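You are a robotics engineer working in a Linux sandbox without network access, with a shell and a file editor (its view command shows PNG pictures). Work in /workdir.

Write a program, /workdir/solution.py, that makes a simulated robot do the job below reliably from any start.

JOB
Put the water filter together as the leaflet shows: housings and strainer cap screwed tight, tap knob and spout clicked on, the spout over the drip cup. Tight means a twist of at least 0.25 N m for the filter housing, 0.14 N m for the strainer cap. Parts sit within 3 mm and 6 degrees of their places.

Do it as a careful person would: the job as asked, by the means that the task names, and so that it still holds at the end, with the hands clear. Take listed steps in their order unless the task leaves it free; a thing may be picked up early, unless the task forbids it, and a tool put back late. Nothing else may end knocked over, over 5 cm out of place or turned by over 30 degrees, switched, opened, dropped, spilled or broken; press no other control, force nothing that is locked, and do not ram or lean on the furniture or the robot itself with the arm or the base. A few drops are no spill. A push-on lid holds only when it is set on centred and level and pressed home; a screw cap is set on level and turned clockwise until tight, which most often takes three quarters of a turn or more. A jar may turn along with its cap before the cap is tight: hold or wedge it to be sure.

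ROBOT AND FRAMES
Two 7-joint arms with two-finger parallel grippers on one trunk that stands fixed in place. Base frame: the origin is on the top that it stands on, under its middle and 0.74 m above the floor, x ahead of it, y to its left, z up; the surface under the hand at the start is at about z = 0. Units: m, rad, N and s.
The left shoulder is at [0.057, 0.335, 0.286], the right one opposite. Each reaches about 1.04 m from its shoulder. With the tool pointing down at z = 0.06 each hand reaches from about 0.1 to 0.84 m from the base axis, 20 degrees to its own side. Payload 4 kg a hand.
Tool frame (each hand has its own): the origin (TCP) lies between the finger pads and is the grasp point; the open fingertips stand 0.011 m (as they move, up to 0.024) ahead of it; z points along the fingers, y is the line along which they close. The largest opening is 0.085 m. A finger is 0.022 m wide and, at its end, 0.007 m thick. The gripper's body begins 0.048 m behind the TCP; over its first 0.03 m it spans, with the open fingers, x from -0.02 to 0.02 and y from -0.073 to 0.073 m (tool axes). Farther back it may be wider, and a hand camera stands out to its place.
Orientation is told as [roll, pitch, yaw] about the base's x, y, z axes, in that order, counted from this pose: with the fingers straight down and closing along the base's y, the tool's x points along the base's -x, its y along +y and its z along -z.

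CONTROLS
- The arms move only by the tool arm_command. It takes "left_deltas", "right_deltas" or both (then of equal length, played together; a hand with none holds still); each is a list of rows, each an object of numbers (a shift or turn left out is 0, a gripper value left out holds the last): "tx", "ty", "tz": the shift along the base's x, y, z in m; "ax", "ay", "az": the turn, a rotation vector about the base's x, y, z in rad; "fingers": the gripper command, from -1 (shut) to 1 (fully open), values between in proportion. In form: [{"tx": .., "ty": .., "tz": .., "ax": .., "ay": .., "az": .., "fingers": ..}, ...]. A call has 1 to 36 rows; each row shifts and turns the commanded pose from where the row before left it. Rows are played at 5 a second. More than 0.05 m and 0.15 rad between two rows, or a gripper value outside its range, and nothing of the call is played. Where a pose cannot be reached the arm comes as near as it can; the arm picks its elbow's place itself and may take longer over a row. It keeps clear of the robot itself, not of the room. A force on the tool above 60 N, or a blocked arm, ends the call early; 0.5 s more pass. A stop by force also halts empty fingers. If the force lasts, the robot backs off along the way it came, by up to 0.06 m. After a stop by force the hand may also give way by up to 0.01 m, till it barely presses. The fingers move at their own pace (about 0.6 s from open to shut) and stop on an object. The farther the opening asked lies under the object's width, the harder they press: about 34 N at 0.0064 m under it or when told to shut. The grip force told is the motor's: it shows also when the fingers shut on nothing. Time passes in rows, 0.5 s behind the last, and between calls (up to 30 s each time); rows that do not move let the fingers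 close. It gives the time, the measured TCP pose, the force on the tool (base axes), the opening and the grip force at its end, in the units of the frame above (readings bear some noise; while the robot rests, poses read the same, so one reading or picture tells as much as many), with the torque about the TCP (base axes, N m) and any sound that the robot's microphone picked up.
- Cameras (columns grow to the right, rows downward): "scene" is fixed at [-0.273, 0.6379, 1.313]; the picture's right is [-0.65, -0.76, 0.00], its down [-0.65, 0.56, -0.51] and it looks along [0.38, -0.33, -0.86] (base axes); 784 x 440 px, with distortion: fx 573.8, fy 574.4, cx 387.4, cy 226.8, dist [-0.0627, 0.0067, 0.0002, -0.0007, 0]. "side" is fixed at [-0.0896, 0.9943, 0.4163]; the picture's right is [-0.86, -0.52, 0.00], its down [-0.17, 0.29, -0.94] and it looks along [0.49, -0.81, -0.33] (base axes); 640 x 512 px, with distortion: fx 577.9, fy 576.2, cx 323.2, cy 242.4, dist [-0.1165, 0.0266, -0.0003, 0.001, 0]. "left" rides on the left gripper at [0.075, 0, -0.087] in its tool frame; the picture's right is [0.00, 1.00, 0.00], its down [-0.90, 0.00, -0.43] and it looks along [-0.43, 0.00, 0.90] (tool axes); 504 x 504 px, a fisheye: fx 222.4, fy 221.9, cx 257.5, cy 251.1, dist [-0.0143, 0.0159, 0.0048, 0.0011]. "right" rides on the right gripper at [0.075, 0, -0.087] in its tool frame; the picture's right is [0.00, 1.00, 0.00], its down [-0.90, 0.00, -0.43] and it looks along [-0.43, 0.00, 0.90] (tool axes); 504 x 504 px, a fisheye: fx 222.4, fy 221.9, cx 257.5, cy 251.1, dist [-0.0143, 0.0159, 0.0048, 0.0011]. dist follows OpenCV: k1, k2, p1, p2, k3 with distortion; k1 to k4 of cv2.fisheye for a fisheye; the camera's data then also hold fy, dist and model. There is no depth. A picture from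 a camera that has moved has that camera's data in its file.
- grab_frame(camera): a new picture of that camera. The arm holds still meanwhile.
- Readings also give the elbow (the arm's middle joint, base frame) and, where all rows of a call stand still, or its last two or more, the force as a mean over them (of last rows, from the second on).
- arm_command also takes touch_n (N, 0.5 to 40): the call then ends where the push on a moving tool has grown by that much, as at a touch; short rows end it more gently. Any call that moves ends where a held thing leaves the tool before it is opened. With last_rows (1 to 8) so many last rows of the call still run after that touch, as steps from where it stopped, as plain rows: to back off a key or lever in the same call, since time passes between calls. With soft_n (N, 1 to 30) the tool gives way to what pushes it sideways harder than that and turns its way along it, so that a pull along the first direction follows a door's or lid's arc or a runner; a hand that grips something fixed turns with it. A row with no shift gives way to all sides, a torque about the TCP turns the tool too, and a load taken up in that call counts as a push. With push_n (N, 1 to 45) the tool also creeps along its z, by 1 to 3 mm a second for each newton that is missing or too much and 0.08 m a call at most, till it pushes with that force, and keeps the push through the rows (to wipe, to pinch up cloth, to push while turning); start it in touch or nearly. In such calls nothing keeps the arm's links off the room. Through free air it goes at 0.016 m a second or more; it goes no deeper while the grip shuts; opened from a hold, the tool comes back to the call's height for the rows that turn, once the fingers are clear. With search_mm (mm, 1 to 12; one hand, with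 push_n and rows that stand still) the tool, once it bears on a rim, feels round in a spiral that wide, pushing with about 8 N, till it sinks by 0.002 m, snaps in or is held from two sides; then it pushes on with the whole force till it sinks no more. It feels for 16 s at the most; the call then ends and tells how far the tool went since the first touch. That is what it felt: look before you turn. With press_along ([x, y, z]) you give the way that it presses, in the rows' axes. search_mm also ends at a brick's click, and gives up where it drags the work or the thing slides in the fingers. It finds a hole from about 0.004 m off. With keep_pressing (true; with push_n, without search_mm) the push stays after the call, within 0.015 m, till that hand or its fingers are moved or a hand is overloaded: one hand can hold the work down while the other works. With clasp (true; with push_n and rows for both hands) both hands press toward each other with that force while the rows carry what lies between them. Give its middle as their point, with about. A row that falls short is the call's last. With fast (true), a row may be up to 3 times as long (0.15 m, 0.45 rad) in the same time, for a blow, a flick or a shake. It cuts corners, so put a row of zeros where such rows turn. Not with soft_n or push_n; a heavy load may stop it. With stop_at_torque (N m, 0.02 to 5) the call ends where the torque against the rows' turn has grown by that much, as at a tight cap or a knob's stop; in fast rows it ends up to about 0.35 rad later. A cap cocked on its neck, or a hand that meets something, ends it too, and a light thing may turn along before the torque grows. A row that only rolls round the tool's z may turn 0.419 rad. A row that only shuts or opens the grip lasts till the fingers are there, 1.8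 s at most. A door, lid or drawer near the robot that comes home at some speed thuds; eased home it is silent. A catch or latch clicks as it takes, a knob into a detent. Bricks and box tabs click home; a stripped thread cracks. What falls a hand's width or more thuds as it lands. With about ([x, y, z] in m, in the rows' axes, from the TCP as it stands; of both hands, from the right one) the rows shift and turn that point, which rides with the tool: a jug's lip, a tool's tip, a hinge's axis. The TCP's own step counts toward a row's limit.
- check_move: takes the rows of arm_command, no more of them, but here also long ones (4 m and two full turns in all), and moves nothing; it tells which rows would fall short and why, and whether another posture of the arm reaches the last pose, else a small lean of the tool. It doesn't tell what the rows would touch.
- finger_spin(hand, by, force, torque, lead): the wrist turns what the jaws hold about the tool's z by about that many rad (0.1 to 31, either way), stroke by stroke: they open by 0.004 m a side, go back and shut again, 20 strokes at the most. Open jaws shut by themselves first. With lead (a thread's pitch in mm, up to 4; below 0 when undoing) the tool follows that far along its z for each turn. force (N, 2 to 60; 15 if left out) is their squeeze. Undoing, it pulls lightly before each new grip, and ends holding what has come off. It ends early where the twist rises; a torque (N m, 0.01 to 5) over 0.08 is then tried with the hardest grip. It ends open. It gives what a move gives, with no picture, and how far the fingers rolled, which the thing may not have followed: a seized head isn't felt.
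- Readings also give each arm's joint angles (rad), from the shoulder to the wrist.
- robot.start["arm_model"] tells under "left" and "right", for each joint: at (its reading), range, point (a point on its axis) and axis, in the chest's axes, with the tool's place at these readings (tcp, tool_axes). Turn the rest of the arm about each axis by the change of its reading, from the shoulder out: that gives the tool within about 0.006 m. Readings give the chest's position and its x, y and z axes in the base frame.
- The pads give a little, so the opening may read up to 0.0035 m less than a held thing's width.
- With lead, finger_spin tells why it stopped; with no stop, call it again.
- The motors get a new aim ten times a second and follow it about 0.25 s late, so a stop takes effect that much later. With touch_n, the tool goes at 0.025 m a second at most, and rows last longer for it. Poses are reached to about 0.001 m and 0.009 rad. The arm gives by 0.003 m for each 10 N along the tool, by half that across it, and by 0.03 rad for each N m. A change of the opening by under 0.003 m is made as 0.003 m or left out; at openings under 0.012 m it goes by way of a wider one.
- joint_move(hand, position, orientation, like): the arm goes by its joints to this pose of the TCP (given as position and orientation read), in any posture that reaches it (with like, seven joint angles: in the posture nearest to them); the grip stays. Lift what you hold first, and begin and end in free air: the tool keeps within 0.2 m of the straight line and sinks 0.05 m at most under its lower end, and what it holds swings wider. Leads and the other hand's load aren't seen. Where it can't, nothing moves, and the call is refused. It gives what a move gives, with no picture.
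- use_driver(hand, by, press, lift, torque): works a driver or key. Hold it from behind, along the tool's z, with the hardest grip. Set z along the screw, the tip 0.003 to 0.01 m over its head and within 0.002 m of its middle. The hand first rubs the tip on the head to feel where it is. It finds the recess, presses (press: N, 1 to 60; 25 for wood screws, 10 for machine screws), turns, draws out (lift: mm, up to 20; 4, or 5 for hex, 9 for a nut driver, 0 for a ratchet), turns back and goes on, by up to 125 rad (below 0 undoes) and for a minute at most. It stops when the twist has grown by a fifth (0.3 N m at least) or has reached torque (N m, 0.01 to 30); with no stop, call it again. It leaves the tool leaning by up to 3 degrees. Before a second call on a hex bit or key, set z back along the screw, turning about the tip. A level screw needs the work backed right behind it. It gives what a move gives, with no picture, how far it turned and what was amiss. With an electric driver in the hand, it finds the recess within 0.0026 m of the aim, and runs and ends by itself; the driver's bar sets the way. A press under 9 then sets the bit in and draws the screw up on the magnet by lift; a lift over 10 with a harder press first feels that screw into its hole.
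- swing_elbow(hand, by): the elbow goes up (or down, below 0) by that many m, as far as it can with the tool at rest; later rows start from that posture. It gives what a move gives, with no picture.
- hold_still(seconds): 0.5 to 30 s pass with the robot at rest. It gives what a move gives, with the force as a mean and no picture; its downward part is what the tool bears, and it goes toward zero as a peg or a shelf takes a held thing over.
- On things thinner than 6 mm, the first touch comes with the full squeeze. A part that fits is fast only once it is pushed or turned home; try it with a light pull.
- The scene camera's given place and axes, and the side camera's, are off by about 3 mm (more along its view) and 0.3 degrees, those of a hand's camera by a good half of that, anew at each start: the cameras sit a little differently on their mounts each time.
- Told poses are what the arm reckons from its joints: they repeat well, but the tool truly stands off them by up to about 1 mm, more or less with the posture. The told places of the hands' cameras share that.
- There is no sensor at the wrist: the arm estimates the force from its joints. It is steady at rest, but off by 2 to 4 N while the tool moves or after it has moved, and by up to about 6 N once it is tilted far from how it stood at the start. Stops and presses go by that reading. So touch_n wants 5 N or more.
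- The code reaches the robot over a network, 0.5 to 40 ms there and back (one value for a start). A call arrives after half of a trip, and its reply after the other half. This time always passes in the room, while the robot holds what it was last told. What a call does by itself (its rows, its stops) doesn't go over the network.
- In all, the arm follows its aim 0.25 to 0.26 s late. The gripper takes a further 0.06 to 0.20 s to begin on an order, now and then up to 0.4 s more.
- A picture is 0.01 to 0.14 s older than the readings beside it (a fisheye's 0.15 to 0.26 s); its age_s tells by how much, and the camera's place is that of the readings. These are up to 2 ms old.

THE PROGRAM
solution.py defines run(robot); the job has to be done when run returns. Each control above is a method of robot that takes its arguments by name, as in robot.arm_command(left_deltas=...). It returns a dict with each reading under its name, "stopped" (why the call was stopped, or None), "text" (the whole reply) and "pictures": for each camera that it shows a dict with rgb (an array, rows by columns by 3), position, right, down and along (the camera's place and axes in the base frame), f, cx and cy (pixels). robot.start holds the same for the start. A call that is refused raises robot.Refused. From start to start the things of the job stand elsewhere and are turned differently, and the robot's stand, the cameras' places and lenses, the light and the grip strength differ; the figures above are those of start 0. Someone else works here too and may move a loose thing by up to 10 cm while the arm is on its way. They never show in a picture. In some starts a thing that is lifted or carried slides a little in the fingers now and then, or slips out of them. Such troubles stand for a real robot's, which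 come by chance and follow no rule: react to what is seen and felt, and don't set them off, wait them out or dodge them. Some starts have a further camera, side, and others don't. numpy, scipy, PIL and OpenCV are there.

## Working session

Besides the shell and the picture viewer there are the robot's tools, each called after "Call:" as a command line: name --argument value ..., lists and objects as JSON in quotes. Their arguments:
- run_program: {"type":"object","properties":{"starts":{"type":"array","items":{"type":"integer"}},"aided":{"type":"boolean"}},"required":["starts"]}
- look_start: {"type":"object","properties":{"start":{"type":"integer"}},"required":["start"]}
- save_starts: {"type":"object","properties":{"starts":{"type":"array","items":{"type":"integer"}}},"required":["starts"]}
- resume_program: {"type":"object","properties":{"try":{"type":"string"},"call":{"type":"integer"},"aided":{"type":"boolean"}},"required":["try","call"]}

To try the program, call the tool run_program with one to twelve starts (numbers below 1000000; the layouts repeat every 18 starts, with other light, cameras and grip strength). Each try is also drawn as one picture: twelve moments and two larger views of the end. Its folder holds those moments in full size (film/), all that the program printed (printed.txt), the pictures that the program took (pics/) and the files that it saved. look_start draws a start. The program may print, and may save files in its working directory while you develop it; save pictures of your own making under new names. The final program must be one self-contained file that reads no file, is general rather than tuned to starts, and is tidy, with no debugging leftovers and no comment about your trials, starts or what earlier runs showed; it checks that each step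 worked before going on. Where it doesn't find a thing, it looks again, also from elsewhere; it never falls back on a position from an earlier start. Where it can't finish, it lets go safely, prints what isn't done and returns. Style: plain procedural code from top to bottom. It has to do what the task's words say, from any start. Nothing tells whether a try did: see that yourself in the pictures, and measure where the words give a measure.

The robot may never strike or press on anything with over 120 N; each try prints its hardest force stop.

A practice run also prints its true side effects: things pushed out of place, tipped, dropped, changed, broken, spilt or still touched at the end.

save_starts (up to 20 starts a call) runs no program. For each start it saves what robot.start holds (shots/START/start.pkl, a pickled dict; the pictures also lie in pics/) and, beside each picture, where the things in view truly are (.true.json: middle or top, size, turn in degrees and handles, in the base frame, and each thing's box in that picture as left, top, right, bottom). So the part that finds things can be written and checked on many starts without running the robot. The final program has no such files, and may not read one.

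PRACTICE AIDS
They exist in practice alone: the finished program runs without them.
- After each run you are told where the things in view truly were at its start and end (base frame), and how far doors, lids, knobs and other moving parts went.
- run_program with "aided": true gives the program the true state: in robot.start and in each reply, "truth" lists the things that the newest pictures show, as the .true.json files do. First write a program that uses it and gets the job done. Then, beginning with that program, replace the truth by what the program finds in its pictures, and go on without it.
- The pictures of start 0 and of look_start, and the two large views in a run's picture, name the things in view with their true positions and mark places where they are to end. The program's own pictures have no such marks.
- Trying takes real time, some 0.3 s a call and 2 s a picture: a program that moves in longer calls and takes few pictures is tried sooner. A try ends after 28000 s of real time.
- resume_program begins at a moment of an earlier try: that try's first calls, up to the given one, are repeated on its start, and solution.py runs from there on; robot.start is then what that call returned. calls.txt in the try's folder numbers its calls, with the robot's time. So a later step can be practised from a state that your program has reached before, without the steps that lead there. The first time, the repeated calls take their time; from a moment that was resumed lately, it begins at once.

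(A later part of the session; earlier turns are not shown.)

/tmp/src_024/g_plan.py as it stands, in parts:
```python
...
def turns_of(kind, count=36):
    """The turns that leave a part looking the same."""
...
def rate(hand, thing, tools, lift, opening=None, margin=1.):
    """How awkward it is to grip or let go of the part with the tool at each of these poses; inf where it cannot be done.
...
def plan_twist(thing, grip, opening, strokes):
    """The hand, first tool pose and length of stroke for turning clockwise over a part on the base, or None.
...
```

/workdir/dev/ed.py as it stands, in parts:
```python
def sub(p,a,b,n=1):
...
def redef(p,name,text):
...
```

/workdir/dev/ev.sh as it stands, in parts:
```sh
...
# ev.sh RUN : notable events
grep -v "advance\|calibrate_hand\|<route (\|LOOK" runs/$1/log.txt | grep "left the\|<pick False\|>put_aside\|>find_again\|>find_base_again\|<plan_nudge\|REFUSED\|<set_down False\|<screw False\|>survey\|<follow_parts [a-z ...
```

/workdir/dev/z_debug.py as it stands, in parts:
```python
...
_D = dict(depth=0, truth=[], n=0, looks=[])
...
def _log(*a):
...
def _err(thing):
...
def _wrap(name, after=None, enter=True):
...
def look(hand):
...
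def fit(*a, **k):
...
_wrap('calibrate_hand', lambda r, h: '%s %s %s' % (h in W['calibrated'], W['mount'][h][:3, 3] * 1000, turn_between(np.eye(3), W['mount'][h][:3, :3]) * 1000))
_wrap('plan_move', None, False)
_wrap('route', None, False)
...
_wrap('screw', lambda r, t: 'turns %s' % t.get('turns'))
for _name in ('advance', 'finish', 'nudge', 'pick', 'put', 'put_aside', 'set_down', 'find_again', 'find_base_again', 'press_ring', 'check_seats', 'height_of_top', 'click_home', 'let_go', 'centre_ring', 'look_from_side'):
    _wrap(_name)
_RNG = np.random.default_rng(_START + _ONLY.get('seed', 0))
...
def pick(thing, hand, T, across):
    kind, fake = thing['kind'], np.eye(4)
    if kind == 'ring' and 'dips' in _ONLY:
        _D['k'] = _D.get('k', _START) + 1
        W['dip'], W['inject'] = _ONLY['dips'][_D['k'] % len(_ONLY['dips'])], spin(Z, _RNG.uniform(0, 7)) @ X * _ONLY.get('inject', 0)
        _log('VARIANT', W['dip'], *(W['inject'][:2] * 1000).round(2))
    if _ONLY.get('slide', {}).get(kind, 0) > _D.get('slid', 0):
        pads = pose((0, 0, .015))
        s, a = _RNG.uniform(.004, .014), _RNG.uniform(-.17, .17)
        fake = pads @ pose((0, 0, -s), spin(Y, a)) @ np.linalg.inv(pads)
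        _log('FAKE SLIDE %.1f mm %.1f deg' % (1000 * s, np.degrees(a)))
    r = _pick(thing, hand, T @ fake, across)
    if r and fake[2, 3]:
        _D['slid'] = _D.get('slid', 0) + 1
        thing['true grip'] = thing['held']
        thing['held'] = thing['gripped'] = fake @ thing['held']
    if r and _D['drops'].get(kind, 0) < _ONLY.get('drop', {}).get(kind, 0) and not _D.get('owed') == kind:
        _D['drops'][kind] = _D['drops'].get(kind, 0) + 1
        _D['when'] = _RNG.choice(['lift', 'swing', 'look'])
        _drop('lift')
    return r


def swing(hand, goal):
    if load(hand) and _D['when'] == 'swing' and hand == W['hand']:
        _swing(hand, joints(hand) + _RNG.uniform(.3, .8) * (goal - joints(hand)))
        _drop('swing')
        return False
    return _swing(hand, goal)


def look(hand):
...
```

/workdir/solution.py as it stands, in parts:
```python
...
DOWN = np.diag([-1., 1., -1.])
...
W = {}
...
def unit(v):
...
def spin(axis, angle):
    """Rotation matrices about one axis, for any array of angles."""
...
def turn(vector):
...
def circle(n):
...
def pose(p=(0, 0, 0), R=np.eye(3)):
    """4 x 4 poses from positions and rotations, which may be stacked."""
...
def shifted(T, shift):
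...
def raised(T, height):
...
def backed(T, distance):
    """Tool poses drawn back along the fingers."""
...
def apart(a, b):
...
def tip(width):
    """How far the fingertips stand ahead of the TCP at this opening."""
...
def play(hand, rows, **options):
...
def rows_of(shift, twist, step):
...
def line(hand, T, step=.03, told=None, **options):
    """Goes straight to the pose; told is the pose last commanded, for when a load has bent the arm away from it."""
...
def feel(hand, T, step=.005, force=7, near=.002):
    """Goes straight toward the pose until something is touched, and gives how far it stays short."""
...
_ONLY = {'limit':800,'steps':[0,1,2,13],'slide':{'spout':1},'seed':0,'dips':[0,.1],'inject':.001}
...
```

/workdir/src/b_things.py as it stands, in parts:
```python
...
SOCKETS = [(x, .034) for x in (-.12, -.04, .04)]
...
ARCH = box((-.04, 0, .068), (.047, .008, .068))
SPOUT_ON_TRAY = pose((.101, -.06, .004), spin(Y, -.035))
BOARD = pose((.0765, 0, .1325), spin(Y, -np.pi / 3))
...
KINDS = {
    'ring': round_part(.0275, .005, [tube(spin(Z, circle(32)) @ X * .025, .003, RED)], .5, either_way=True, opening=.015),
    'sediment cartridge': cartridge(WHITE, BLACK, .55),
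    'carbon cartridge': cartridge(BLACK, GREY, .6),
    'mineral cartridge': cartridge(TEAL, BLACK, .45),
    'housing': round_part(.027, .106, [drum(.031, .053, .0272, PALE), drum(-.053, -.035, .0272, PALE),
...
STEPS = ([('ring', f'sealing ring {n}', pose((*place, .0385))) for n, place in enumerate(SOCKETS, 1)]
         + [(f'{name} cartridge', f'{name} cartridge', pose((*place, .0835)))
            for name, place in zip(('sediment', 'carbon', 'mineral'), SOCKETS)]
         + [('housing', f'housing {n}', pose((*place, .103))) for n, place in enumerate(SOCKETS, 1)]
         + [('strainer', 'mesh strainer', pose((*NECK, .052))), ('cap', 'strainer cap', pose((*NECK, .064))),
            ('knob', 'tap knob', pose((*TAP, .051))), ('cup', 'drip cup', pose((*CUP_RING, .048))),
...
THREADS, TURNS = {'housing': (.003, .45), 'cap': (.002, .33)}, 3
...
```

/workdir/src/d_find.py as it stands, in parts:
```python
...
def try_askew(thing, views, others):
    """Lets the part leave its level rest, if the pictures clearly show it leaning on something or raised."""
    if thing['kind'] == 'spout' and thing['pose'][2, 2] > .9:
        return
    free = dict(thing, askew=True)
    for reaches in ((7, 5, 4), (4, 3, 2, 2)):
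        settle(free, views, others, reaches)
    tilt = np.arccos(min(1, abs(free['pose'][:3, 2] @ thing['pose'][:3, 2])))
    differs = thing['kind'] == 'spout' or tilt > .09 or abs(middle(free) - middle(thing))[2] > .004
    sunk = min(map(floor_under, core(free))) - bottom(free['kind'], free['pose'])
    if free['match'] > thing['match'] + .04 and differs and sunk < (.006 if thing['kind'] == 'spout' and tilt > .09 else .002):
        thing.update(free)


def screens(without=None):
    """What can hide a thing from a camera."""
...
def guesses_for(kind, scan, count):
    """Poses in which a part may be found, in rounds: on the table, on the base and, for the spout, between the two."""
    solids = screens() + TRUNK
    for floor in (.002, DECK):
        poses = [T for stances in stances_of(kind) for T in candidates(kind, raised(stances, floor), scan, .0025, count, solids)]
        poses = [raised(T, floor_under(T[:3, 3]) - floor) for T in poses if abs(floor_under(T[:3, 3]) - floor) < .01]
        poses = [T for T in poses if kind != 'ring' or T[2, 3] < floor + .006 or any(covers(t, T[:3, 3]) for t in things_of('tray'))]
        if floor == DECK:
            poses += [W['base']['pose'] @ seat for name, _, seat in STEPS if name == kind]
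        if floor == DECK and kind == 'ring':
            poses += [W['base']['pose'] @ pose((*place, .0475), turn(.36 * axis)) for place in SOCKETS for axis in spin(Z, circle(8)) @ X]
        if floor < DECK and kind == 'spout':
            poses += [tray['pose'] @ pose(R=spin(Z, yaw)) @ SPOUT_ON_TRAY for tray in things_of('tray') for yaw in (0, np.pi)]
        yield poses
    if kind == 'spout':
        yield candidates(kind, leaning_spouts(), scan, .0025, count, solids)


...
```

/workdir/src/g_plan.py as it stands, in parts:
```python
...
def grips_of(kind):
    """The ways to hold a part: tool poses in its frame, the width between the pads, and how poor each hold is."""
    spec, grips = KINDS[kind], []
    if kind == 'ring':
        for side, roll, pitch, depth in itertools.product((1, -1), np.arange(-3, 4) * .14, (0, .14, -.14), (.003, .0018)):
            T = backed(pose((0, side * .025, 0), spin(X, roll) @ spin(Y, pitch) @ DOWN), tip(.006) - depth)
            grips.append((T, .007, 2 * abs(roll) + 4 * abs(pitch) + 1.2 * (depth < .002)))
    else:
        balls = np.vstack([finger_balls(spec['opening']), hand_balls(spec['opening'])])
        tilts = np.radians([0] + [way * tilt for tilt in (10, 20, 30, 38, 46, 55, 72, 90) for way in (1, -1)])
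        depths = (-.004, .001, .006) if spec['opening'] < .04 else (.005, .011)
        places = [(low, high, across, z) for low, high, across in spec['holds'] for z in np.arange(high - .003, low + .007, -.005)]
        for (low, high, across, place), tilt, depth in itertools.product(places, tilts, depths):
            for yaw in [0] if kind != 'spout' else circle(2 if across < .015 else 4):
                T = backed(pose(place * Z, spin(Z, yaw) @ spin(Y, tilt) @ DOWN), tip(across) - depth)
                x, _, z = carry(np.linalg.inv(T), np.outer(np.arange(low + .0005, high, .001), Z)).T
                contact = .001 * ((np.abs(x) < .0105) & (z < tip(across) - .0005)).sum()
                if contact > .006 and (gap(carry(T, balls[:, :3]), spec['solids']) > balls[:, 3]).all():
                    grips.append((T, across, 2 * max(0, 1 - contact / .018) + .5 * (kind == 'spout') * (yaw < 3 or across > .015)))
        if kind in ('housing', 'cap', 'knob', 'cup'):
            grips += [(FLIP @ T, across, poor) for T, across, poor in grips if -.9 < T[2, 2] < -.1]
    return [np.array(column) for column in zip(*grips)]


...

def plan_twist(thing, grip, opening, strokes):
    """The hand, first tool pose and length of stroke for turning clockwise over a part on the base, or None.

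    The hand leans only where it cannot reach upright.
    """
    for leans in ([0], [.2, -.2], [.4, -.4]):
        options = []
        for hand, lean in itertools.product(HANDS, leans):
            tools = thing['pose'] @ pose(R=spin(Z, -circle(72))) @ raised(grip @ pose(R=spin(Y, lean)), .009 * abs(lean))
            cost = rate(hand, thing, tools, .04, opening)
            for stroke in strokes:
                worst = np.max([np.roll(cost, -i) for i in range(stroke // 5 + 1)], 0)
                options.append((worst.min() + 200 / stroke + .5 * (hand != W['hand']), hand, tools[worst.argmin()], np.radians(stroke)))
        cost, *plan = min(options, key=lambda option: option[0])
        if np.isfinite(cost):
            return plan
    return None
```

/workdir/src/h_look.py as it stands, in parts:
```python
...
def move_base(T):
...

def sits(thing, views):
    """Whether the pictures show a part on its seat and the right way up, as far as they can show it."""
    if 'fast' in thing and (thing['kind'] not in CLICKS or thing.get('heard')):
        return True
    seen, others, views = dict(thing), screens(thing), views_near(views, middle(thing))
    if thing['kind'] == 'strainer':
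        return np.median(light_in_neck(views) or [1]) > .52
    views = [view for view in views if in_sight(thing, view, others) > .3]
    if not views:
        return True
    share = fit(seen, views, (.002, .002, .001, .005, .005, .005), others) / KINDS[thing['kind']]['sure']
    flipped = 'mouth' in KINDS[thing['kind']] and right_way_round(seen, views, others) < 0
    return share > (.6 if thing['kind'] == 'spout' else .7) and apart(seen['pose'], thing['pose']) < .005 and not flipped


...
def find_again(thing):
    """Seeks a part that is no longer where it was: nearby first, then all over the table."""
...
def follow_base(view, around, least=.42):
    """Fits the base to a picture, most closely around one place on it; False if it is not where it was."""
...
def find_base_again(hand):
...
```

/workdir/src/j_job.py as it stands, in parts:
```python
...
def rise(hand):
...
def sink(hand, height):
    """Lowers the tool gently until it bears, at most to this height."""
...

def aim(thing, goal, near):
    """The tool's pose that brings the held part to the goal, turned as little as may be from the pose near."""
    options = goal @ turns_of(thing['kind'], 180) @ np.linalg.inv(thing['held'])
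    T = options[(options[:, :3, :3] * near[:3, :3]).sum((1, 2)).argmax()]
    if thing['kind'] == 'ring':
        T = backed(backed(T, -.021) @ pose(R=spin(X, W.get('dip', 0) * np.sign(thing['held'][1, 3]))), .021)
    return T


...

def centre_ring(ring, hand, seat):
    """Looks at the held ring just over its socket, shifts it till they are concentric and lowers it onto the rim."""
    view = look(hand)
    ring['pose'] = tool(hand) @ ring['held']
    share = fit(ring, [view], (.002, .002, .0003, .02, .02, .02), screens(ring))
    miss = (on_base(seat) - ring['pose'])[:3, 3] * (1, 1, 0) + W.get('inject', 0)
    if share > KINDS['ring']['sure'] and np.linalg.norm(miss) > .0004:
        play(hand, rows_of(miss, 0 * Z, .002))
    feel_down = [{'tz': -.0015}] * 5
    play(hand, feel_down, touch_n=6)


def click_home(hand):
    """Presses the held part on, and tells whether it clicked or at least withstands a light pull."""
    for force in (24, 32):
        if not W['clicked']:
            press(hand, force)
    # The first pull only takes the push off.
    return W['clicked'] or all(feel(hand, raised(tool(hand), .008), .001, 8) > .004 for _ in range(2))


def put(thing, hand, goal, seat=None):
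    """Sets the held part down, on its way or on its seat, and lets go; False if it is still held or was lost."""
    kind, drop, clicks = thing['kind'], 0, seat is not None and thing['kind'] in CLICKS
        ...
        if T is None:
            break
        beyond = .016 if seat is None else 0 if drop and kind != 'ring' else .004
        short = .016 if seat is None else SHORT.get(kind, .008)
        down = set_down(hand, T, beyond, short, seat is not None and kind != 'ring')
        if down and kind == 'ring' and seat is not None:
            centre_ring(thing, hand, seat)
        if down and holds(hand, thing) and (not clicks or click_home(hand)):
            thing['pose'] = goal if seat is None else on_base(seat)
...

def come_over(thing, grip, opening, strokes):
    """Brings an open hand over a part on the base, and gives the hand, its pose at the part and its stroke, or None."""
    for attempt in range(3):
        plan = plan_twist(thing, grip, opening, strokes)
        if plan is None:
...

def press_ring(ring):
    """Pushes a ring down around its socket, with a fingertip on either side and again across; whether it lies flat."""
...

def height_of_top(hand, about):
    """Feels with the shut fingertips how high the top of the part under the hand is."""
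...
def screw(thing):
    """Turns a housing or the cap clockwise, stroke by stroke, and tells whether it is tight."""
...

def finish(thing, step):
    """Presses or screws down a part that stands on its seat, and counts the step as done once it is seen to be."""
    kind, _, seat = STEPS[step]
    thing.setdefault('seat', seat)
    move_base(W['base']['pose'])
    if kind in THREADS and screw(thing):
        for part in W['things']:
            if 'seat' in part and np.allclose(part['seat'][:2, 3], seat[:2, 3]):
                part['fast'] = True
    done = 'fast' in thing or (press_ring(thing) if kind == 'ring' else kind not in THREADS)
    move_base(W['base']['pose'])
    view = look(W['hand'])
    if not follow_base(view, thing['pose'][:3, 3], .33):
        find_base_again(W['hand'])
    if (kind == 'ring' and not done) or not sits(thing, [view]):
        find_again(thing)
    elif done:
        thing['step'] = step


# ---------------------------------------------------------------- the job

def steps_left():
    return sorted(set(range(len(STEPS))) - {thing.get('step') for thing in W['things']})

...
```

```bash
cd /workdir; cp -r src /tmp/src_026; cat > /tmp/e.py <<'E'
exec(open('/workdir/dev/ed.py').read())
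import re
p='/workdir/src/j_job.py'; s=open(p).read()
a=s.index('def centre_ring'); b=s.index('def click_home'); s=s[:a]+s[b:]
open(p,'w').write(s)
sub('j_job.py',"""        if down and kind == 'ring' and seat is not None:
            centre_ring(thing, hand, seat)
""","")
sub('j_job.py',"beyond = .016 if seat is None else 0 if drop and kind != 'ring' else .004","beyond = .016 if seat is None else .012 if kind == 'ring' else 0 if drop else .004")
redef('j_job.py','aim','''
def aim(thing, goal, near):
    """The tool's pose that brings the held part to the goal, turned as little as may be from the pose near."""
    options = goal @ turns_of(thing['kind'], 180) @ np.linalg.inv(thing['held'])
    return options[(options[:, :3, :3] * near[:3, :3]).sum((1, 2)).argmax()]
''')
sub('g_plan.py',"pose((0, side * .025, 0), spin(X, roll)","pose((0, side * .0238, 0), spin(X, roll)")
sub('b_things.py',"SPOUT_ON_TRAY =","""# How a ring hangs when it has caught on its socket's rim, seen from where it should lie; its high side is toward +x.
HANGING = pose(R=spin(Z, circle(8))) @ pose((-.001, 0, .0105), spin(Y, -.38))
SPOUT_ON_TRAY =""")
sub('d_find.py',"poses += [W['base']['pose'] @ pose((*place, .0475), turn(.36 * axis)) for place in SOCKETS for axis in spin(Z, circle(8)) @ X]",
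 "poses += [T for name, _, seat in STEPS if name == kind for T in W['base']['pose'] @ seat @ HANGING]")
sub('d_find.py',"""    if free['match'] > thing['match'] + .04 and differs and""","""    free['match'] -= .04
    if free['match'] > thing['match'] and differs and""")
sub('h_look.py','''def sits(thing, views):''','''def high_side(ring, views):
    """The direction in which the pictures show a ring to have caught on its socket's rim, or None."""
    options, others = [dict(ring, pose=T) for T in ring['pose'] @ HANGING], screens(ring)
    shares = [fit(option, views, (.001, .001, .001, .05, .05, .05), others) for option in options]
    flat = fit(dict(ring), views, (.002, .002, .001, .005, .005, .005), others)
    hangs = max(shares) > max(flat, KINDS['ring']['sure'])
    return -unit(options[np.argmax(shares)]['pose'][:3, 2] * (1, 1, 0)) if hangs else None


def sits(thing, views):''')
sub('h_look.py',"""    return share > (.6 if thing['kind'] == 'spout' else .7) and apart(seen['pose'], thing['pose']) < .005 and not flipped""",
"""    hangs = thing['kind'] == 'ring' and high_side(thing, views) is not None
    return share > (.6 if thing['kind'] == 'spout' else .7) and apart(seen['pose'], thing['pose']) < .005 and not (flipped or hangs)""")
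sub('g_plan.py','''def plan_twist(thing, grip, opening, strokes):
    """The hand, first tool pose and length of stroke for turning clockwise over a part on the base, or None.

    The hand leans only where it cannot reach upright.
''','''def plan_twist(thing, grip, opening, strokes, across):
    """The hand, first tool pose and length of stroke for turning clockwise over a part on the base, or None.

    The hand leans only where it cannot reach upright. Its fingers should open along across, unless that is zero.
''')
sub('g_plan.py',"cost = rate(hand, thing, tools, .04, opening)\n","cost = rate(hand, thing, tools, .04, opening) + 10 * np.abs(tools[:, :3, 0] @ across)\n")
sub('j_job.py',"def come_over(thing, grip, opening, strokes):","def come_over(thing, grip, opening, strokes, across=0 * Z):")
sub('j_job.py',"plan_twist(thing, grip, opening, strokes)","plan_twist(thing, grip, opening, strokes, across)")
p='/workdir/src/j_job.py'; s=open(p).read()
a=s.index('def press_ring'); b=s.index('def height_of_top')
s=s[:a]+'''def unhook(ring, high):
    """Draws the high side of a ring off its socket's rim with one fingertip, and pushes the ring down with both."""
    plan = come_over(ring, backed(pose(.0025 * Z, DOWN), tip(.049)), .049, [5], high)
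    if plan:
        hand, T, _ = plan
        feel(hand, shifted(T, .024 * Z - .005 * high))
        sink(hand, T[2, 3] + .012)
        play(hand, rows_of(.007 * high, 0 * Z, .0015), push_n=7, press_along=[0, 0, -1])
        feel(hand, raised(T, -.001), .003, 10)
        line(hand, raised(T, .03), .01)
        rise(hand)


'''+s[b:]
open(p,'w').write(s)
redef('j_job.py','finish','''
def finish(thing, step):
    """Presses or screws down a part that stands on its seat, and counts the step as done once it is seen to be."""
    kind, _, seat = STEPS[step]
    thing.setdefault('seat', seat)
    move_base(W['base']['pose'])
    if kind in THREADS and screw(thing):
        for part in W['things']:
            if 'seat' in part and np.allclose(part['seat'][:2, 3], seat[:2, 3]):
                part['fast'] = True
    move_base(W['base']['pose'])
    for tries_left in range(4, -1, -1):
        view = look(W['hand'])
        if not follow_base(view, thing['pose'][:3, 3], .33):
            find_base_again(W['hand'])
        high = high_side(thing, [view]) if kind == 'ring' and tries_left else None
        if high is None:
            break
        unhook(thing, high)
    if not sits(thing, [view]):
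        find_again(thing)
    elif 'fast' in thing or kind not in THREADS:
        thing['step'] = step
''')
E
python /tmp/e.py; python - <<'E'
s=open('/workdir/dev/z_debug.py').read()
s=s.replace("'press_ring', ","'unhook', ").replace("'centre_ring', ","")
s=s.replace("""    if kind == 'ring' and 'dips' in _ONLY:
        _D['k'] = _D.get('k', _START) + 1
        W['dip'], W['inject'] = _ONLY['dips'][_D['k'] % len(_ONLY['dips'])], spin(Z, _RNG.uniform(0, 7)) @ X * _ONLY.get('inject', 0)
        _log('VARIANT', W['dip'], *(W['inject'][:2] * 1000).round(2))
""","""    _D['inject'] = spin(Z, _RNG.uniform(0, 7)) @ X * _ONLY.get('inject', 0) * (kind == 'ring')
""")
s=s.replace("def swing(hand, goal):","""_aim = aim


def aim(thing, goal, near):
    return shifted(_aim(thing, goal, near), _D.get('inject', 0))


def swing(hand, goal):""")
s=s.replace("_wrap('plan_move', None, False)","_wrap('high_side', lambda r, t, *a: _err(t), False)\n_wrap('plan_move', None, False)")
open('/workdir/dev/z_debug.py','w').write(s)
s=open('/workdir/dev/ev.sh').read().replace('<press_ring False','>unhook'); open('/workdir/dev/ev.sh','w').write(s)
E
dev/build.sh "{'limit':700,'steps':[0,1,2],'inject':.0013}"; grep -n "press_ring\|centre_ring" solution.py
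```

```text
2077 lines
```

Call:
run_program --starts '[53,54,55,56,57,58,59,60,61,62,63,64]' --aided true

```text
start 53: the program ran to its end; ended at 350 s after 181 calls; force stops 0; side effects: none; picture: runs/027_start53/film.png
truly, at the start (base frame, m): water filter base middle [0.254, -0.192, 0.029], turned 100.0 degrees; sealing ring middle [0.2, 0.21, 0.015], turned -90.0 degrees; sediment cartridge middle [0.305, 0.105, 0.052], turned 75.0 degrees; sealing ring middle [0.2, 0.122, 0.015], turned -90.0 degrees; carbon cartridge middle [0.05, -0.603, 0.048], turned -119.0 degrees; sealing ring middle [0.2, -0.465, 0.015], turned -90.0 degrees; mineral cartridge middle [0.068, 0.048, 0.048], turned -93.0 degrees; mesh strainer middle [0.059, -0.129, 0.016], turned 74.0 degrees; drip cup middle [0.1, -0.431, 0.012], turned -22.0 degrees; filter housing middle [0.489, 0.161, 0.027], turned -125.0 degrees; filter housing middle [0.374, 0.064, 0.031], turned 179.0 degrees; filter housing middle [0.547, -0.534, 0.027], turned 95.0 degrees; strainer cap middle [0.307, 0.331, 0.015], turned -50.0 degrees; spout middle [0.353, -0.58, 0.071], turned -90.0 degrees; tap knob middle [0.261, -0.551, 0.015], turned -4.0 degrees; water filter leaflet middle [0.542, -0.19, 0.133], turned -90.0 degrees
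truly, at the end (base frame, m): water filter base middle [0.254, -0.192, 0.029], turned 100.0 degrees; sealing ring middle [0.228, -0.237, 0.039], turned 127.0 degrees; sediment cartridge middle [0.305, 0.105, 0.052], turned 75.0 degrees; sealing ring middle [0.242, -0.316, 0.039], turned 31.0 degrees; carbon cartridge middle [0.05, -0.603, 0.048], turned -119.0 degrees; sealing ring middle [0.214, -0.16, 0.039], turned -130.0 degrees; mineral cartridge middle [0.068, 0.048, 0.048], turned -93.0 degrees; mesh strainer middle [0.059, -0.129, 0.016], turned 74.0 degrees; drip cup middle [0.1, -0.431, 0.012], turned -22.0 degrees; filter housing middle [0.489, 0.161, 0.027], turned -125.0 degrees; filter housing middle [0.374, 0.064, 0.031], turned 177.0 degrees; filter housing middle [0.547, -0.534, 0.027], turned 95.0 degrees; strainer cap middle [0.307, 0.331, 0.015], turned -50.0 degrees; spout middle [0.353, -0.58, 0.071], turned -90.0 degrees; tap knob middle [0.261, -0.551, 0.015], turned -4.0 degrees
The water filter is put together.
sim 350 s, cpu 43 s, 173 MB, 181 calls

start 54: the program ran to its end; ended at 383 s after 200 calls; force stops 0; side effects: none; picture: runs/027_start54/film.png
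truly, at the start (base frame, m): water filter base middle [0.334, 0.061, 0.029], turned -79.0 degrees; sealing ring middle [0.25, 0.46, 0.015], turned -90.0 degrees; sediment cartridge middle [0.382, 0.346, 0.052], turned -55.0 degrees; sealing ring middle [0.25, 0.372, 0.015], turned -90.0 degrees; carbon cartridge middle [0.413, -0.25, 0.052], turned 2.0 degrees; sealing ring middle [0.228, -0.208, 0.015], turned -85.0 degrees; mineral cartridge middle [0.4, 0.455, 0.052], turned -56.0 degrees; mesh strainer middle [0.392, 0.525, 0.016], turned -93.0 degrees; drip cup middle [0.55, -0.222, 0.012], turned 90.0 degrees; filter housing middle [0.586, 0.382, 0.027], turned -34.0 degrees; filter housing middle [0.138, 0.477, 0.027], turned -111.0 degrees; filter housing middle [0.383, -0.453, 0.027], turned -33.0 degrees; strainer cap middle [0.179, 0.16, 0.015], turned 72.0 degrees; spout middle [0.389, -0.31, 0.071], turned -85.0 degrees; tap knob middle [0.366, -0.262, 0.015], turned 9.0 degrees; water filter leaflet middle [0.603, 0.064, 0.133], turned -89.0 degrees
truly, at the end (base frame, m): water filter base middle [0.334, 0.061, 0.029], turned -79.0 degrees; sealing ring middle [0.361, 0.106, 0.039], turned -87.0 degrees; sediment cartridge middle [0.382, 0.346, 0.052], turned -55.0 degrees; sealing ring middle [0.346, 0.184, 0.039], turned -17.0 degrees; carbon cartridge middle [0.413, -0.25, 0.052], turned 2.0 degrees; sealing ring middle [0.374, 0.029, 0.039], turned -86.0 degrees; mineral cartridge middle [0.4, 0.455, 0.052], turned -56.0 degrees; mesh strainer middle [0.392, 0.525, 0.016], turned -93.0 degrees; drip cup middle [0.55, -0.222, 0.012], turned 90.0 degrees; filter housing middle [0.586, 0.382, 0.027], turned -34.0 degrees; filter housing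 middle [0.138, 0.477, 0.027], turned -111.0 degrees; filter housing middle [0.383, -0.453, 0.027], turned -33.0 degrees; strainer cap middle [0.179, 0.16, 0.015], turned 72.0 degrees; spout middle [0.389, -0.31, 0.071], turned -85.0 degrees; tap knob middle [0.366, -0.262, 0.015], turned 9.0 degrees
The water filter is put together.
sim 382 s, cpu 45 s, 171 MB, 200 calls

start 55: the program ran to its end; ended at 701 s after 373 calls; force stops 0; side effects: none; picture: runs/027_start55/film.png
truly, at the start (base frame, m): water filter base middle [0.35, 0.067, 0.029], turned -92.0 degrees; sealing ring middle [0.248, 0.452, 0.015], turned -93.0 degrees; sediment cartridge middle [0.312, 0.388, 0.052], turned 48.0 degrees; sealing ring middle [0.243, 0.364, 0.015], turned -93.0 degrees; carbon cartridge middle [0.285, -0.382, 0.052], turned 104.0 degrees; sealing ring middle [0.256, -0.239, 0.015], turned -89.0 degrees; mineral cartridge middle [0.19, 0.547, 0.048], turned 38.0 degrees; mesh strainer middle [0.173, 0.455, 0.008], turned -114.0 degrees; drip cup middle [0.176, -0.005, 0.012], turned -17.0 degrees; filter housing middle [0.295, 0.579, 0.027], turned 141.0 degrees; filter housing middle [0.58, 0.353, 0.027], turned 75.0 degrees; filter housing middle [0.153, -0.177, 0.027], turned -89.0 degrees; strainer cap middle [0.176, 0.138, 0.015], turned -67.0 degrees; spout middle [0.411, -0.351, 0.071], turned -89.0 degrees; tap knob middle [0.328, -0.282, 0.015], turned 17.0 degrees; water filter leaflet middle [0.592, 0.06, 0.133], turned -90.0 degrees
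truly, at the end (base frame, m): water filter base middle [0.35, 0.067, 0.029], turned -92.0 degrees; sealing ring middle [0.386, 0.106, 0.039], turned -173.0 degrees; sediment cartridge middle [0.312, 0.388, 0.052], turned 48.0 degrees; sealing ring middle [0.387, 0.185, 0.039], turned -30.0 degrees; carbon cartridge middle [0.285, -0.382, 0.052], turned 104.0 degrees; sealing ring middle [0.437, 0.108, 0.026], turned 124.0 degrees; mineral cartridge middle [0.19, 0.547, 0.048], turned 38.0 degrees; mesh strainer middle [0.173, 0.455, 0.008], turned -114.0 degrees; drip cup middle [0.176, -0.005, 0.012], turned -17.0 degrees; filter housing middle [0.295, 0.579, 0.027], turned 141.0 degrees; filter housing middle [0.58, 0.353, 0.027], turned 75.0 degrees; filter housing middle [0.153, -0.177, 0.027], turned -89.0 degrees; strainer cap middle [0.176, 0.138, 0.015], turned -67.0 degrees; spout middle [0.411, -0.351, 0.071], turned -89.0 degrees; tap knob middle [0.328, -0.282, 0.015], turned 17.0 degrees; water filter leaflet middle [0.592, 0.06, 0.133], turned -90.0 degrees
debug time limit
sim 701 s, cpu 72 s, 169 MB, 374 calls

start 56: the program ran to its end; ended at 392 s after 201 calls; force stops 0; side effects: none; picture: runs/027_start56/film.png
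truly, at the start (base frame, m): water filter base middle [0.342, -0.14, 0.029], turned -90.0 degrees; sealing ring middle [0.25, 0.26, 0.015], turned -90.0 degrees; sediment cartridge middle [0.359, 0.172, 0.052], turned 175.0 degrees; sealing ring middle [0.25, 0.172, 0.015], turned -90.0 degrees; carbon cartridge middle [0.261, -0.502, 0.052], turned 32.0 degrees; sealing ring middle [0.25, -0.415, 0.015], turned -90.0 degrees; mineral cartridge middle [0.314, 0.349, 0.048], turned 74.0 degrees; mesh strainer middle [0.326, 0.118, 0.02], turned 24.0 degrees; drip cup middle [0.159, -0.601, 0.012], turned -8.0 degrees; filter housing middle [0.533, 0.216, 0.027], turned -101.0 degrees; filter housing middle [0.199, -0.027, 0.027], turned -103.0 degrees; filter housing middle [0.174, -0.223, 0.027], turned 111.0 degrees; strainer cap middle [0.581, 0.334, 0.015], turned 52.0 degrees; spout middle [0.403, -0.53, 0.071], turned -90.0 degrees; tap knob middle [0.333, -0.411, 0.015], turned -100.0 degrees; water filter leaflet middle [0.604, -0.091, 0.133], turned -91.0 degrees
truly, at the end (base frame, m): water filter base middle [0.342, -0.14, 0.029], turned -90.0 degrees; sealing ring middle [0.376, -0.1, 0.039], turned 162.0 degrees; sediment cartridge middle [0.359, 0.172, 0.052], turned 175.0 degrees; sealing ring middle [0.377, -0.02, 0.039], turned -77.0 degrees; carbon cartridge middle [0.261, -0.502, 0.052], turned 32.0 degrees; sealing ring middle [0.375, -0.18, 0.039], turned -140.0 degrees; mineral cartridge middle [0.314, 0.349, 0.048], turned 74.0 degrees; mesh strainer middle [0.326, 0.118, 0.02], turned 24.0 degrees; drip cup middle [0.159, -0.601, 0.012], turned -8.0 degrees; filter housing middle [0.533, 0.216, 0.027], turned -101.0 degrees; filter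 housing middle [0.199, -0.027, 0.027], turned -103.0 degrees; filter housing middle [0.174, -0.223, 0.027], turned 111.0 degrees; strainer cap middle [0.581, 0.334, 0.015], turned 52.0 degrees; spout middle [0.403, -0.53, 0.071], turned -90.0 degrees; tap knob middle [0.333, -0.411, 0.015], turned -100.0 degrees
The water filter is put together.
sim 392 s, cpu 43 s, 172 MB, 201 calls

start 57: the program ran to its end; ended at 483 s after 265 calls; force stops 0; side effects: none; picture: runs/027_start57/film.png
truly, at the start (base frame, m): water filter base middle [0.343, -0.148, 0.029], turned -87.0 degrees; sealing ring middle [0.242, 0.25, 0.015], turned -88.0 degrees; sediment cartridge middle [0.343, 0.197, 0.052], turned -175.0 degrees; sealing ring middle [0.245, 0.162, 0.015], turned -88.0 degrees; carbon cartridge middle [0.202, -0.227, 0.048], turned -155.0 degrees; sealing ring middle [0.25, -0.415, 0.015], turned -90.0 degrees; mineral cartridge middle [0.174, -0.12, 0.048], turned -4.0 degrees; mesh strainer middle [0.454, 0.096, 0.02], turned -42.0 degrees; drip cup middle [0.299, -0.541, 0.016], turned -115.0 degrees; filter housing middle [0.211, 0.367, 0.027], turned -34.0 degrees; filter housing middle [0.384, 0.37, 0.027], turned -1.0 degrees; filter housing middle [0.31, -0.665, 0.027], turned -14.0 degrees; strainer cap middle [0.406, 0.257, 0.019], turned -25.0 degrees; spout middle [0.403, -0.53, 0.071], turned -90.0 degrees; tap knob middle [0.371, -0.467, 0.015], turned 4.0 degrees; water filter leaflet middle [0.603, -0.087, 0.133], turned -89.0 degrees
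truly, at the end (base frame, m): water filter base middle [0.343, -0.148, 0.029], turned -87.0 degrees; sealing ring middle [0.374, -0.106, 0.039], turned 155.0 degrees; sediment cartridge middle [0.343, 0.197, 0.052], turned -175.0 degrees; sealing ring middle [0.372, -0.026, 0.039], turned -58.0 degrees; carbon cartridge middle [0.202, -0.227, 0.048], turned -155.0 degrees; sealing ring middle [0.379, -0.186, 0.039], turned -48.0 degrees; mineral cartridge middle [0.174, -0.12, 0.048], turned -4.0 degrees; mesh strainer middle [0.454, 0.096, 0.02], turned -42.0 degrees; drip cup middle [0.299, -0.541, 0.016], turned -115.0 degrees; filter housing middle [0.211, 0.367, 0.027], turned -34.0 degrees; filter housing middle [0.384, 0.37, 0.027], turned -1.0 degrees; filter housing middle [0.31, -0.665, 0.027], turned -14.0 degrees; strainer cap middle [0.406, 0.257, 0.019], turned -25.0 degrees; spout middle [0.403, -0.53, 0.071], turned -90.0 degrees; tap knob middle [0.371, -0.467, 0.015], turned 4.0 degrees
The water filter is put together.
sim 483 s, cpu 48 s, 176 MB, 265 calls

start 58: the program ran to its end; ended at 336 s after 174 calls; force stops 0; side effects: none; picture: runs/027_start58/film.png
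truly, at the start (base frame, m): water filter base middle [0.287, -0.172, 0.029], turned -88.0 degrees; sealing ring middle [0.193, 0.249, 0.015], turned -91.0 degrees; sediment cartridge middle [0.284, 0.172, 0.052], turned -91.0 degrees; sealing ring middle [0.191, 0.161, 0.015], turned -91.0 degrees; carbon cartridge middle [0.213, -0.635, 0.052], turned 150.0 degrees; sealing ring middle [0.175, -0.502, 0.015], turned -87.0 degrees; mineral cartridge middle [0.108, -0.032, 0.048], turned 41.0 degrees; mesh strainer middle [0.521, 0.227, 0.016], turned 33.0 degrees; drip cup middle [0.557, -0.558, 0.012], turned 136.0 degrees; filter housing middle [0.282, 0.347, 0.027], turned 170.0 degrees; filter housing middle [0.323, 0.256, 0.031], turned 153.0 degrees; filter housing middle [0.357, -0.541, 0.031], turned -171.0 degrees; strainer cap middle [0.162, -0.123, 0.015], turned 49.0 degrees; spout middle [0.334, -0.608, 0.071], turned -87.0 degrees; tap knob middle [0.263, -0.508, 0.015], turned -161.0 degrees; water filter leaflet middle [0.516, -0.204, 0.133], turned -89.0 degrees
truly, at the end (base frame, m): water filter base middle [0.287, -0.172, 0.029], turned -88.0 degrees; sealing ring middle [0.319, -0.131, 0.039], turned 132.0 degrees; sediment cartridge middle [0.284, 0.172, 0.052], turned -91.0 degrees; sealing ring middle [0.318, -0.051, 0.039], turned -69.0 degrees; carbon cartridge middle [0.213, -0.635, 0.052], turned 150.0 degrees; sealing ring middle [0.323, -0.21, 0.039], turned -31.0 degrees; mineral cartridge middle [0.108, -0.032, 0.048], turned 41.0 degrees; mesh strainer middle [0.521, 0.227, 0.016], turned 33.0 degrees; drip cup middle [0.557, -0.558, 0.012], turned 136.0 degrees; filter housing middle [0.282, 0.347, 0.027], turned 170.0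 degrees; filter housing middle [0.322, 0.259, 0.031], turned 98.0 degrees; filter housing middle [0.357, -0.541, 0.031], turned -171.0 degrees; strainer cap middle [0.162, -0.123, 0.015], turned 49.0 degrees; spout middle [0.334, -0.608, 0.071], turned -87.0 degrees; tap knob middle [0.263, -0.508, 0.015], turned -161.0 degrees
The water filter is put together.
sim 336 s, cpu 43 s, 175 MB, 174 calls

start 59: the program ran to its end; ended at 310 s after 161 calls; force stops 0; side effects: none; picture: runs/027_start59/film.png
truly, at the start (base frame, m): water filter base middle [0.342, -0.14, 0.029], turned -90.0 degrees; sealing ring middle [0.25, 0.26, 0.015], turned -90.0 degrees; sediment cartridge middle [0.354, 0.216, 0.052], turned 34.0 degrees; sealing ring middle [0.25, 0.172, 0.015], turned -90.0 degrees; carbon cartridge middle [0.187, -0.337, 0.048], turned -14.0 degrees; sealing ring middle [0.258, -0.449, 0.015], turned -91.0 degrees; mineral cartridge middle [0.087, 0.029, 0.048], turned 20.0 degrees; mesh strainer middle [0.552, 0.222, 0.016], turned 22.0 degrees; drip cup middle [0.166, -0.228, 0.012], turned -89.0 degrees; filter housing middle [0.156, -0.06, 0.027], turned 177.0 degrees; filter housing middle [0.406, 0.225, 0.031], turned -143.0 degrees; filter housing middle [0.438, -0.48, 0.031], turned -177.0 degrees; strainer cap middle [0.451, 0.131, 0.019], turned 32.0 degrees; spout middle [0.409, -0.567, 0.071], turned -91.0 degrees; tap knob middle [0.361, -0.505, 0.015], turned -114.0 degrees; water filter leaflet middle [0.595, -0.13, 0.133], turned -91.0 degrees
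truly, at the end (base frame, m): water filter base middle [0.342, -0.14, 0.029], turned -90.0 degrees; sealing ring middle [0.375, -0.1, 0.039], turned 159.0 degrees; sediment cartridge middle [0.354, 0.216, 0.052], turned 34.0 degrees; sealing ring middle [0.375, -0.019, 0.039], turned 90.0 degrees; carbon cartridge middle [0.187, -0.337, 0.048], turned -14.0 degrees; sealing ring middle [0.375, -0.18, 0.039], turned -91.0 degrees; mineral cartridge middle [0.087, 0.029, 0.048], turned 20.0 degrees; mesh strainer middle [0.552, 0.222, 0.016], turned 22.0 degrees; drip cup middle [0.166, -0.228, 0.012], turned -89.0 degrees; filter housing middle [0.156, -0.06, 0.027], turned 177.0 degrees; filter housing middle [0.406, 0.225, 0.031], turned -143.0 degrees; filter housing middle [0.438, -0.48, 0.031], turned -177.0 degrees; strainer cap middle [0.451, 0.131, 0.019], turned 32.0 degrees; spout middle [0.409, -0.567, 0.071], turned -91.0 degrees; tap knob middle [0.361, -0.505, 0.015], turned -114.0 degrees
The water filter is put together.
sim 310 s, cpu 42 s, 175 MB, 161 calls

start 60: the program ran to its end; ended at 426 s after 218 calls; force stops 0; side effects: none; picture: runs/027_start60/film.png
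truly, at the start (base frame, m): water filter base middle [0.294, -0.163, 0.029], turned 178.0 degrees; sealing ring middle [0.25, 0.26, 0.015], turned -90.0 degrees; sediment cartridge middle [0.319, 0.213, 0.052], turned 40.0 degrees; sealing ring middle [0.25, 0.172, 0.015], turned -90.0 degrees; carbon cartridge middle [0.267, -0.495, 0.052], turned 45.0 degrees; sealing ring middle [0.25, -0.415, 0.015], turned -90.0 degrees; mineral cartridge middle [0.43, 0.12, 0.052], turned 162.0 degrees; mesh strainer middle [0.392, -0.021, 0.016], turned -121.0 degrees; drip cup middle [0.555, -0.521, 0.012], turned 163.0 degrees; filter housing middle [0.408, 0.373, 0.027], turned 172.0 degrees; filter housing middle [0.302, 0.0, 0.027], turned 125.0 degrees; filter housing middle [0.383, -0.671, 0.027], turned 39.0 degrees; strainer cap middle [0.3, 0.375, 0.015], turned 3.0 degrees; spout middle [0.403, -0.53, 0.071], turned -90.0 degrees; tap knob middle [0.336, -0.418, 0.015], turned 12.0 degrees; water filter leaflet middle [0.592, -0.14, 0.133], turned -90.0 degrees
truly, at the end (base frame, m): water filter base middle [0.294, -0.163, 0.029], turned 178.0 degrees; sealing ring middle [0.252, -0.196, 0.039], turned -32.0 degrees; sediment cartridge middle [0.319, 0.213, 0.052], turned 40.0 degrees; sealing ring middle [0.413, -0.203, 0.039], turned -93.0 degrees; carbon cartridge middle [0.267, -0.495, 0.052], turned 45.0 degrees; sealing ring middle [0.332, -0.198, 0.039], turned -153.0 degrees; mineral cartridge middle [0.43, 0.12, 0.052], turned 162.0 degrees; mesh strainer middle [0.392, -0.021, 0.016], turned -121.0 degrees; drip cup middle [0.555, -0.521, 0.012], turned 163.0 degrees; filter housing middle [0.408, 0.373, 0.027], turned 172.0 degrees; filter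 housing middle [0.302, 0.0, 0.027], turned 125.0 degrees; filter housing middle [0.383, -0.671, 0.027], turned 39.0 degrees; strainer cap middle [0.3, 0.375, 0.015], turned 3.0 degrees; spout middle [0.403, -0.53, 0.071], turned -90.0 degrees; tap knob middle [0.336, -0.418, 0.015], turned 12.0 degrees
The water filter is put together.
sim 426 s, cpu 51 s, 178 MB, 218 calls

start 61: the program ran to its end; ended at 336 s after 161 calls; force stops 0; side effects: none; picture: runs/027_start61/film.png
truly, at the start (base frame, m): water filter base middle [0.289, -0.021, 0.029], turned 90.0 degrees; sealing ring middle [0.25, 0.36, 0.015], turned -90.0 degrees; sediment cartridge middle [0.331, 0.316, 0.052], turned -77.0 degrees; sealing ring middle [0.25, 0.272, 0.015], turned -90.0 degrees; carbon cartridge middle [0.222, -0.431, 0.052], turned 64.0 degrees; sealing ring middle [0.246, -0.308, 0.015], turned -89.0 degrees; mineral cartridge middle [0.443, 0.084, 0.048], turned 4.0 degrees; mesh strainer middle [0.472, 0.455, 0.016], turned -25.0 degrees; drip cup middle [0.319, -0.502, 0.012], turned 93.0 degrees; filter housing middle [0.076, 0.152, 0.027], turned 64.0 degrees; filter housing middle [0.405, 0.264, 0.031], turned 2.0 degrees; filter housing middle [0.333, -0.303, 0.031], turned -102.0 degrees; strainer cap middle [0.376, 0.479, 0.015], turned 58.0 degrees; spout middle [0.401, -0.419, 0.071], turned -89.0 degrees; tap knob middle [0.289, -0.422, 0.015], turned 147.0 degrees; water filter leaflet middle [0.604, -0.071, 0.133], turned -89.0 degrees
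truly, at the end (base frame, m): water filter base middle [0.289, -0.021, 0.029], turned 90.0 degrees; sealing ring middle [0.254, -0.06, 0.039], turned 159.0 degrees; sediment cartridge middle [0.331, 0.316, 0.052], turned -77.0 degrees; sealing ring middle [0.256, -0.14, 0.039], turned 2.0 degrees; carbon cartridge middle [0.222, -0.431, 0.052], turned 64.0 degrees; sealing ring middle [0.254, 0.02, 0.039], turned -116.0 degrees; mineral cartridge middle [0.443, 0.084, 0.048], turned 4.0 degrees; mesh strainer middle [0.472, 0.455, 0.016], turned -25.0 degrees; drip cup middle [0.319, -0.502, 0.012], turned 93.0 degrees; filter housing middle [0.076, 0.152, 0.027], turned 64.0 degrees; filter housing middle [0.405, 0.264, 0.031], turned -86.0 degrees; filter housing middle [0.333, -0.303, 0.031], turned -102.0 degrees; strainer cap middle [0.376, 0.479, 0.015], turned 58.0 degrees; spout middle [0.401, -0.419, 0.071], turned -89.0 degrees; tap knob middle [0.289, -0.422, 0.015], turned 147.0 degrees
The water filter is put together.
sim 336 s, cpu 43 s, 176 MB, 161 calls

start 62: the program ran to its end; ended at 708 s after 360 calls; force stops 0; side effects: filter mineral seal is still touched; picture: runs/027_start62/film.png
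truly, at the start (base frame, m): water filter base middle [0.352, -0.013, 0.029], turned -91.0 degrees; sealing ring middle [0.25, 0.36, 0.015], turned -90.0 degrees; sediment cartridge middle [0.348, 0.297, 0.052], turned -104.0 degrees; sealing ring middle [0.25, 0.272, 0.015], turned -90.0 degrees; carbon cartridge middle [0.548, -0.328, 0.048], turned -166.0 degrees; sealing ring middle [0.25, -0.315, 0.015], turned -90.0 degrees; mineral cartridge middle [0.603, 0.309, 0.048], turned 40.0 degrees; mesh strainer middle [0.297, 0.201, 0.02], turned 171.0 degrees; drip cup middle [0.149, -0.263, 0.012], turned 48.0 degrees; filter housing middle [0.424, 0.292, 0.031], turned -178.0 degrees; filter housing middle [0.397, 0.433, 0.027], turned 0.0 degrees; filter housing middle [0.409, -0.394, 0.031], turned -88.0 degrees; strainer cap middle [0.2, -0.11, 0.015], turned 86.0 degrees; spout middle [0.403, -0.43, 0.071], turned -90.0 degrees; tap knob middle [0.342, -0.332, 0.015], turned -74.0 degrees; water filter leaflet middle [0.6, -0.041, 0.133], turned -89.0 degrees
truly, at the end (base frame, m): water filter base middle [0.352, -0.013, 0.029], turned -91.0 degrees; sealing ring middle [0.387, 0.027, 0.039], turned 158.0 degrees; sediment cartridge middle [0.348, 0.297, 0.052], turned -104.0 degrees; sealing ring middle [0.388, 0.107, 0.039], turned -49.0 degrees; carbon cartridge middle [0.548, -0.328, 0.048], turned -166.0 degrees; sealing ring middle [0.322, 0.328, 0.645], turned 180.0 degrees; mineral cartridge middle [0.603, 0.309, 0.048], turned 40.0 degrees; mesh strainer middle [0.297, 0.201, 0.02], turned 171.0 degrees; drip cup middle [0.149, -0.263, 0.012], turned 48.0 degrees; filter housing middle [0.424, 0.292, 0.031], turned -178.0 degrees; filter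 housing middle [0.397, 0.433, 0.027], turned 0.0 degrees; filter housing middle [0.409, -0.394, 0.031], turned -88.0 degrees; strainer cap middle [0.2, -0.11, 0.015], turned 86.0 degrees; spout middle [0.403, -0.43, 0.071], turned -90.0 degrees; tap knob middle [0.342, -0.332, 0.015], turned -74.0 degrees; spout tray middle [0.342, -0.37, 0.011], turned -90.0 degrees
debug time limit
sim 708 s, cpu 104 s, 199 MB, 361 calls

start 63: the program ran to its end; ended at 670 s after 338 calls; force stops 0; side effects: none; picture: runs/027_start63/film.png
truly, at the start (base frame, m): water filter base middle [0.337, -0.166, 0.029], turned 91.0 degrees; sealing ring middle [0.25, 0.26, 0.015], turned -90.0 degrees; sediment cartridge middle [0.327, 0.168, 0.052], turned 170.0 degrees; sealing ring middle [0.25, 0.172, 0.015], turned -90.0 degrees; carbon cartridge middle [0.176, -0.253, 0.048], turned -171.0 degrees; sealing ring middle [0.25, -0.415, 0.015], turned -90.0 degrees; mineral cartridge middle [0.502, 0.229, 0.048], turned 78.0 degrees; mesh strainer middle [0.342, 0.039, 0.016], turned 174.0 degrees; drip cup middle [0.236, -0.495, 0.016], turned 31.0 degrees; filter housing middle [0.373, 0.372, 0.027], turned -167.0 degrees; filter housing middle [0.146, 0.026, 0.027], turned 112.0 degrees; filter housing middle [0.521, -0.643, 0.027], turned -56.0 degrees; strainer cap middle [0.173, -0.159, 0.015], turned -117.0 degrees; spout middle [0.403, -0.53, 0.071], turned -90.0 degrees; tap knob middle [0.342, -0.47, 0.015], turned -90.0 degrees; water filter leaflet middle [0.605, -0.147, 0.133], turned -90.0 degrees
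truly, at the end (base frame, m): water filter base middle [0.337, -0.166, 0.029], turned 91.0 degrees; sealing ring middle [0.305, -0.286, 0.039], turned 13.0 degrees; sediment cartridge middle [0.327, 0.168, 0.052], turned 170.0 degrees; sealing ring middle [0.302, -0.126, 0.039], turned 129.0 degrees; carbon cartridge middle [0.176, -0.253, 0.048], turned -171.0 degrees; sealing ring middle [0.303, -0.208, 0.039], turned -171.0 degrees; mineral cartridge middle [0.502, 0.229, 0.048], turned 78.0 degrees; mesh strainer middle [0.342, 0.039, 0.016], turned 174.0 degrees; drip cup middle [0.236, -0.495, 0.016], turned 31.0 degrees; filter housing middle [0.373, 0.372, 0.027], turned -167.0 degrees; filter housing middle [0.146, 0.026, 0.027], turned 112.0 degrees; filter housing middle [0.521, -0.643, 0.027], turned -56.0 degrees; strainer cap middle [0.173, -0.159, 0.015], turned -117.0 degrees; spout middle [0.403, -0.53, 0.071], turned -90.0 degrees; tap knob middle [0.342, -0.47, 0.015], turned -90.0 degrees
The water filter is put together.
sim 670 s, cpu 80 s, 181 MB, 338 calls

start 64: the program ran to its end; ended at 380 s after 193 calls; force stops 0; side effects: none; picture: runs/027_start64/film.png
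truly, at the start (base frame, m): water filter base middle [0.29, -0.172, 0.029], turned 174.0 degrees; sealing ring middle [0.25, 0.26, 0.015], turned -90.0 degrees; sediment cartridge middle [0.342, 0.185, 0.052], turned -90.0 degrees; sealing ring middle [0.25, 0.172, 0.015], turned -90.0 degrees; carbon cartridge middle [0.276, -0.371, 0.048], turned 97.0 degrees; sealing ring middle [0.199, -0.46, 0.015], turned -80.0 degrees; mineral cartridge middle [0.256, -0.002, 0.048], turned 8.0 degrees; mesh strainer middle [0.29, 0.339, 0.016], turned 178.0 degrees; drip cup middle [0.348, -0.323, 0.012], turned 170.0 degrees; filter housing middle [0.452, 0.157, 0.031], turned -87.0 degrees; filter housing middle [0.356, 0.001, 0.027], turned 61.0 degrees; filter housing middle [0.406, -0.465, 0.031], turned 16.0 degrees; strainer cap middle [0.56, 0.302, 0.015], turned 148.0 degrees; spout middle [0.368, -0.548, 0.071], turned -80.0 degrees; tap knob middle [0.321, -0.47, 0.015], turned -123.0 degrees; water filter leaflet middle [0.589, -0.156, 0.133], turned -87.0 degrees
truly, at the end (base frame, m): water filter base middle [0.29, -0.172, 0.029], turned 174.0 degrees; sealing ring middle [0.327, -0.21, 0.039], turned 103.0 degrees; sediment cartridge middle [0.342, 0.185, 0.052], turned -90.0 degrees; sealing ring middle [0.406, -0.22, 0.039], turned 84.0 degrees; carbon cartridge middle [0.276, -0.371, 0.048], turned 97.0 degrees; sealing ring middle [0.247, -0.201, 0.039], turned 3.0 degrees; mineral cartridge middle [0.256, -0.002, 0.048], turned 8.0 degrees; mesh strainer middle [0.29, 0.339, 0.016], turned 178.0 degrees; drip cup middle [0.348, -0.323, 0.012], turned 170.0 degrees; filter housing middle [0.452, 0.157, 0.031], turned -87.0 degrees; filter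 housing middle [0.356, 0.001, 0.027], turned 61.0 degrees; filter housing middle [0.406, -0.465, 0.031], turned 16.0 degrees; strainer cap middle [0.56, 0.302, 0.015], turned 148.0 degrees; spout middle [0.368, -0.548, 0.071], turned -80.0 degrees; tap knob middle [0.321, -0.47, 0.015], turned -123.0 degrees
The water filter is put together.
sim 380 s, cpu 44 s, 173 MB, 193 calls
```

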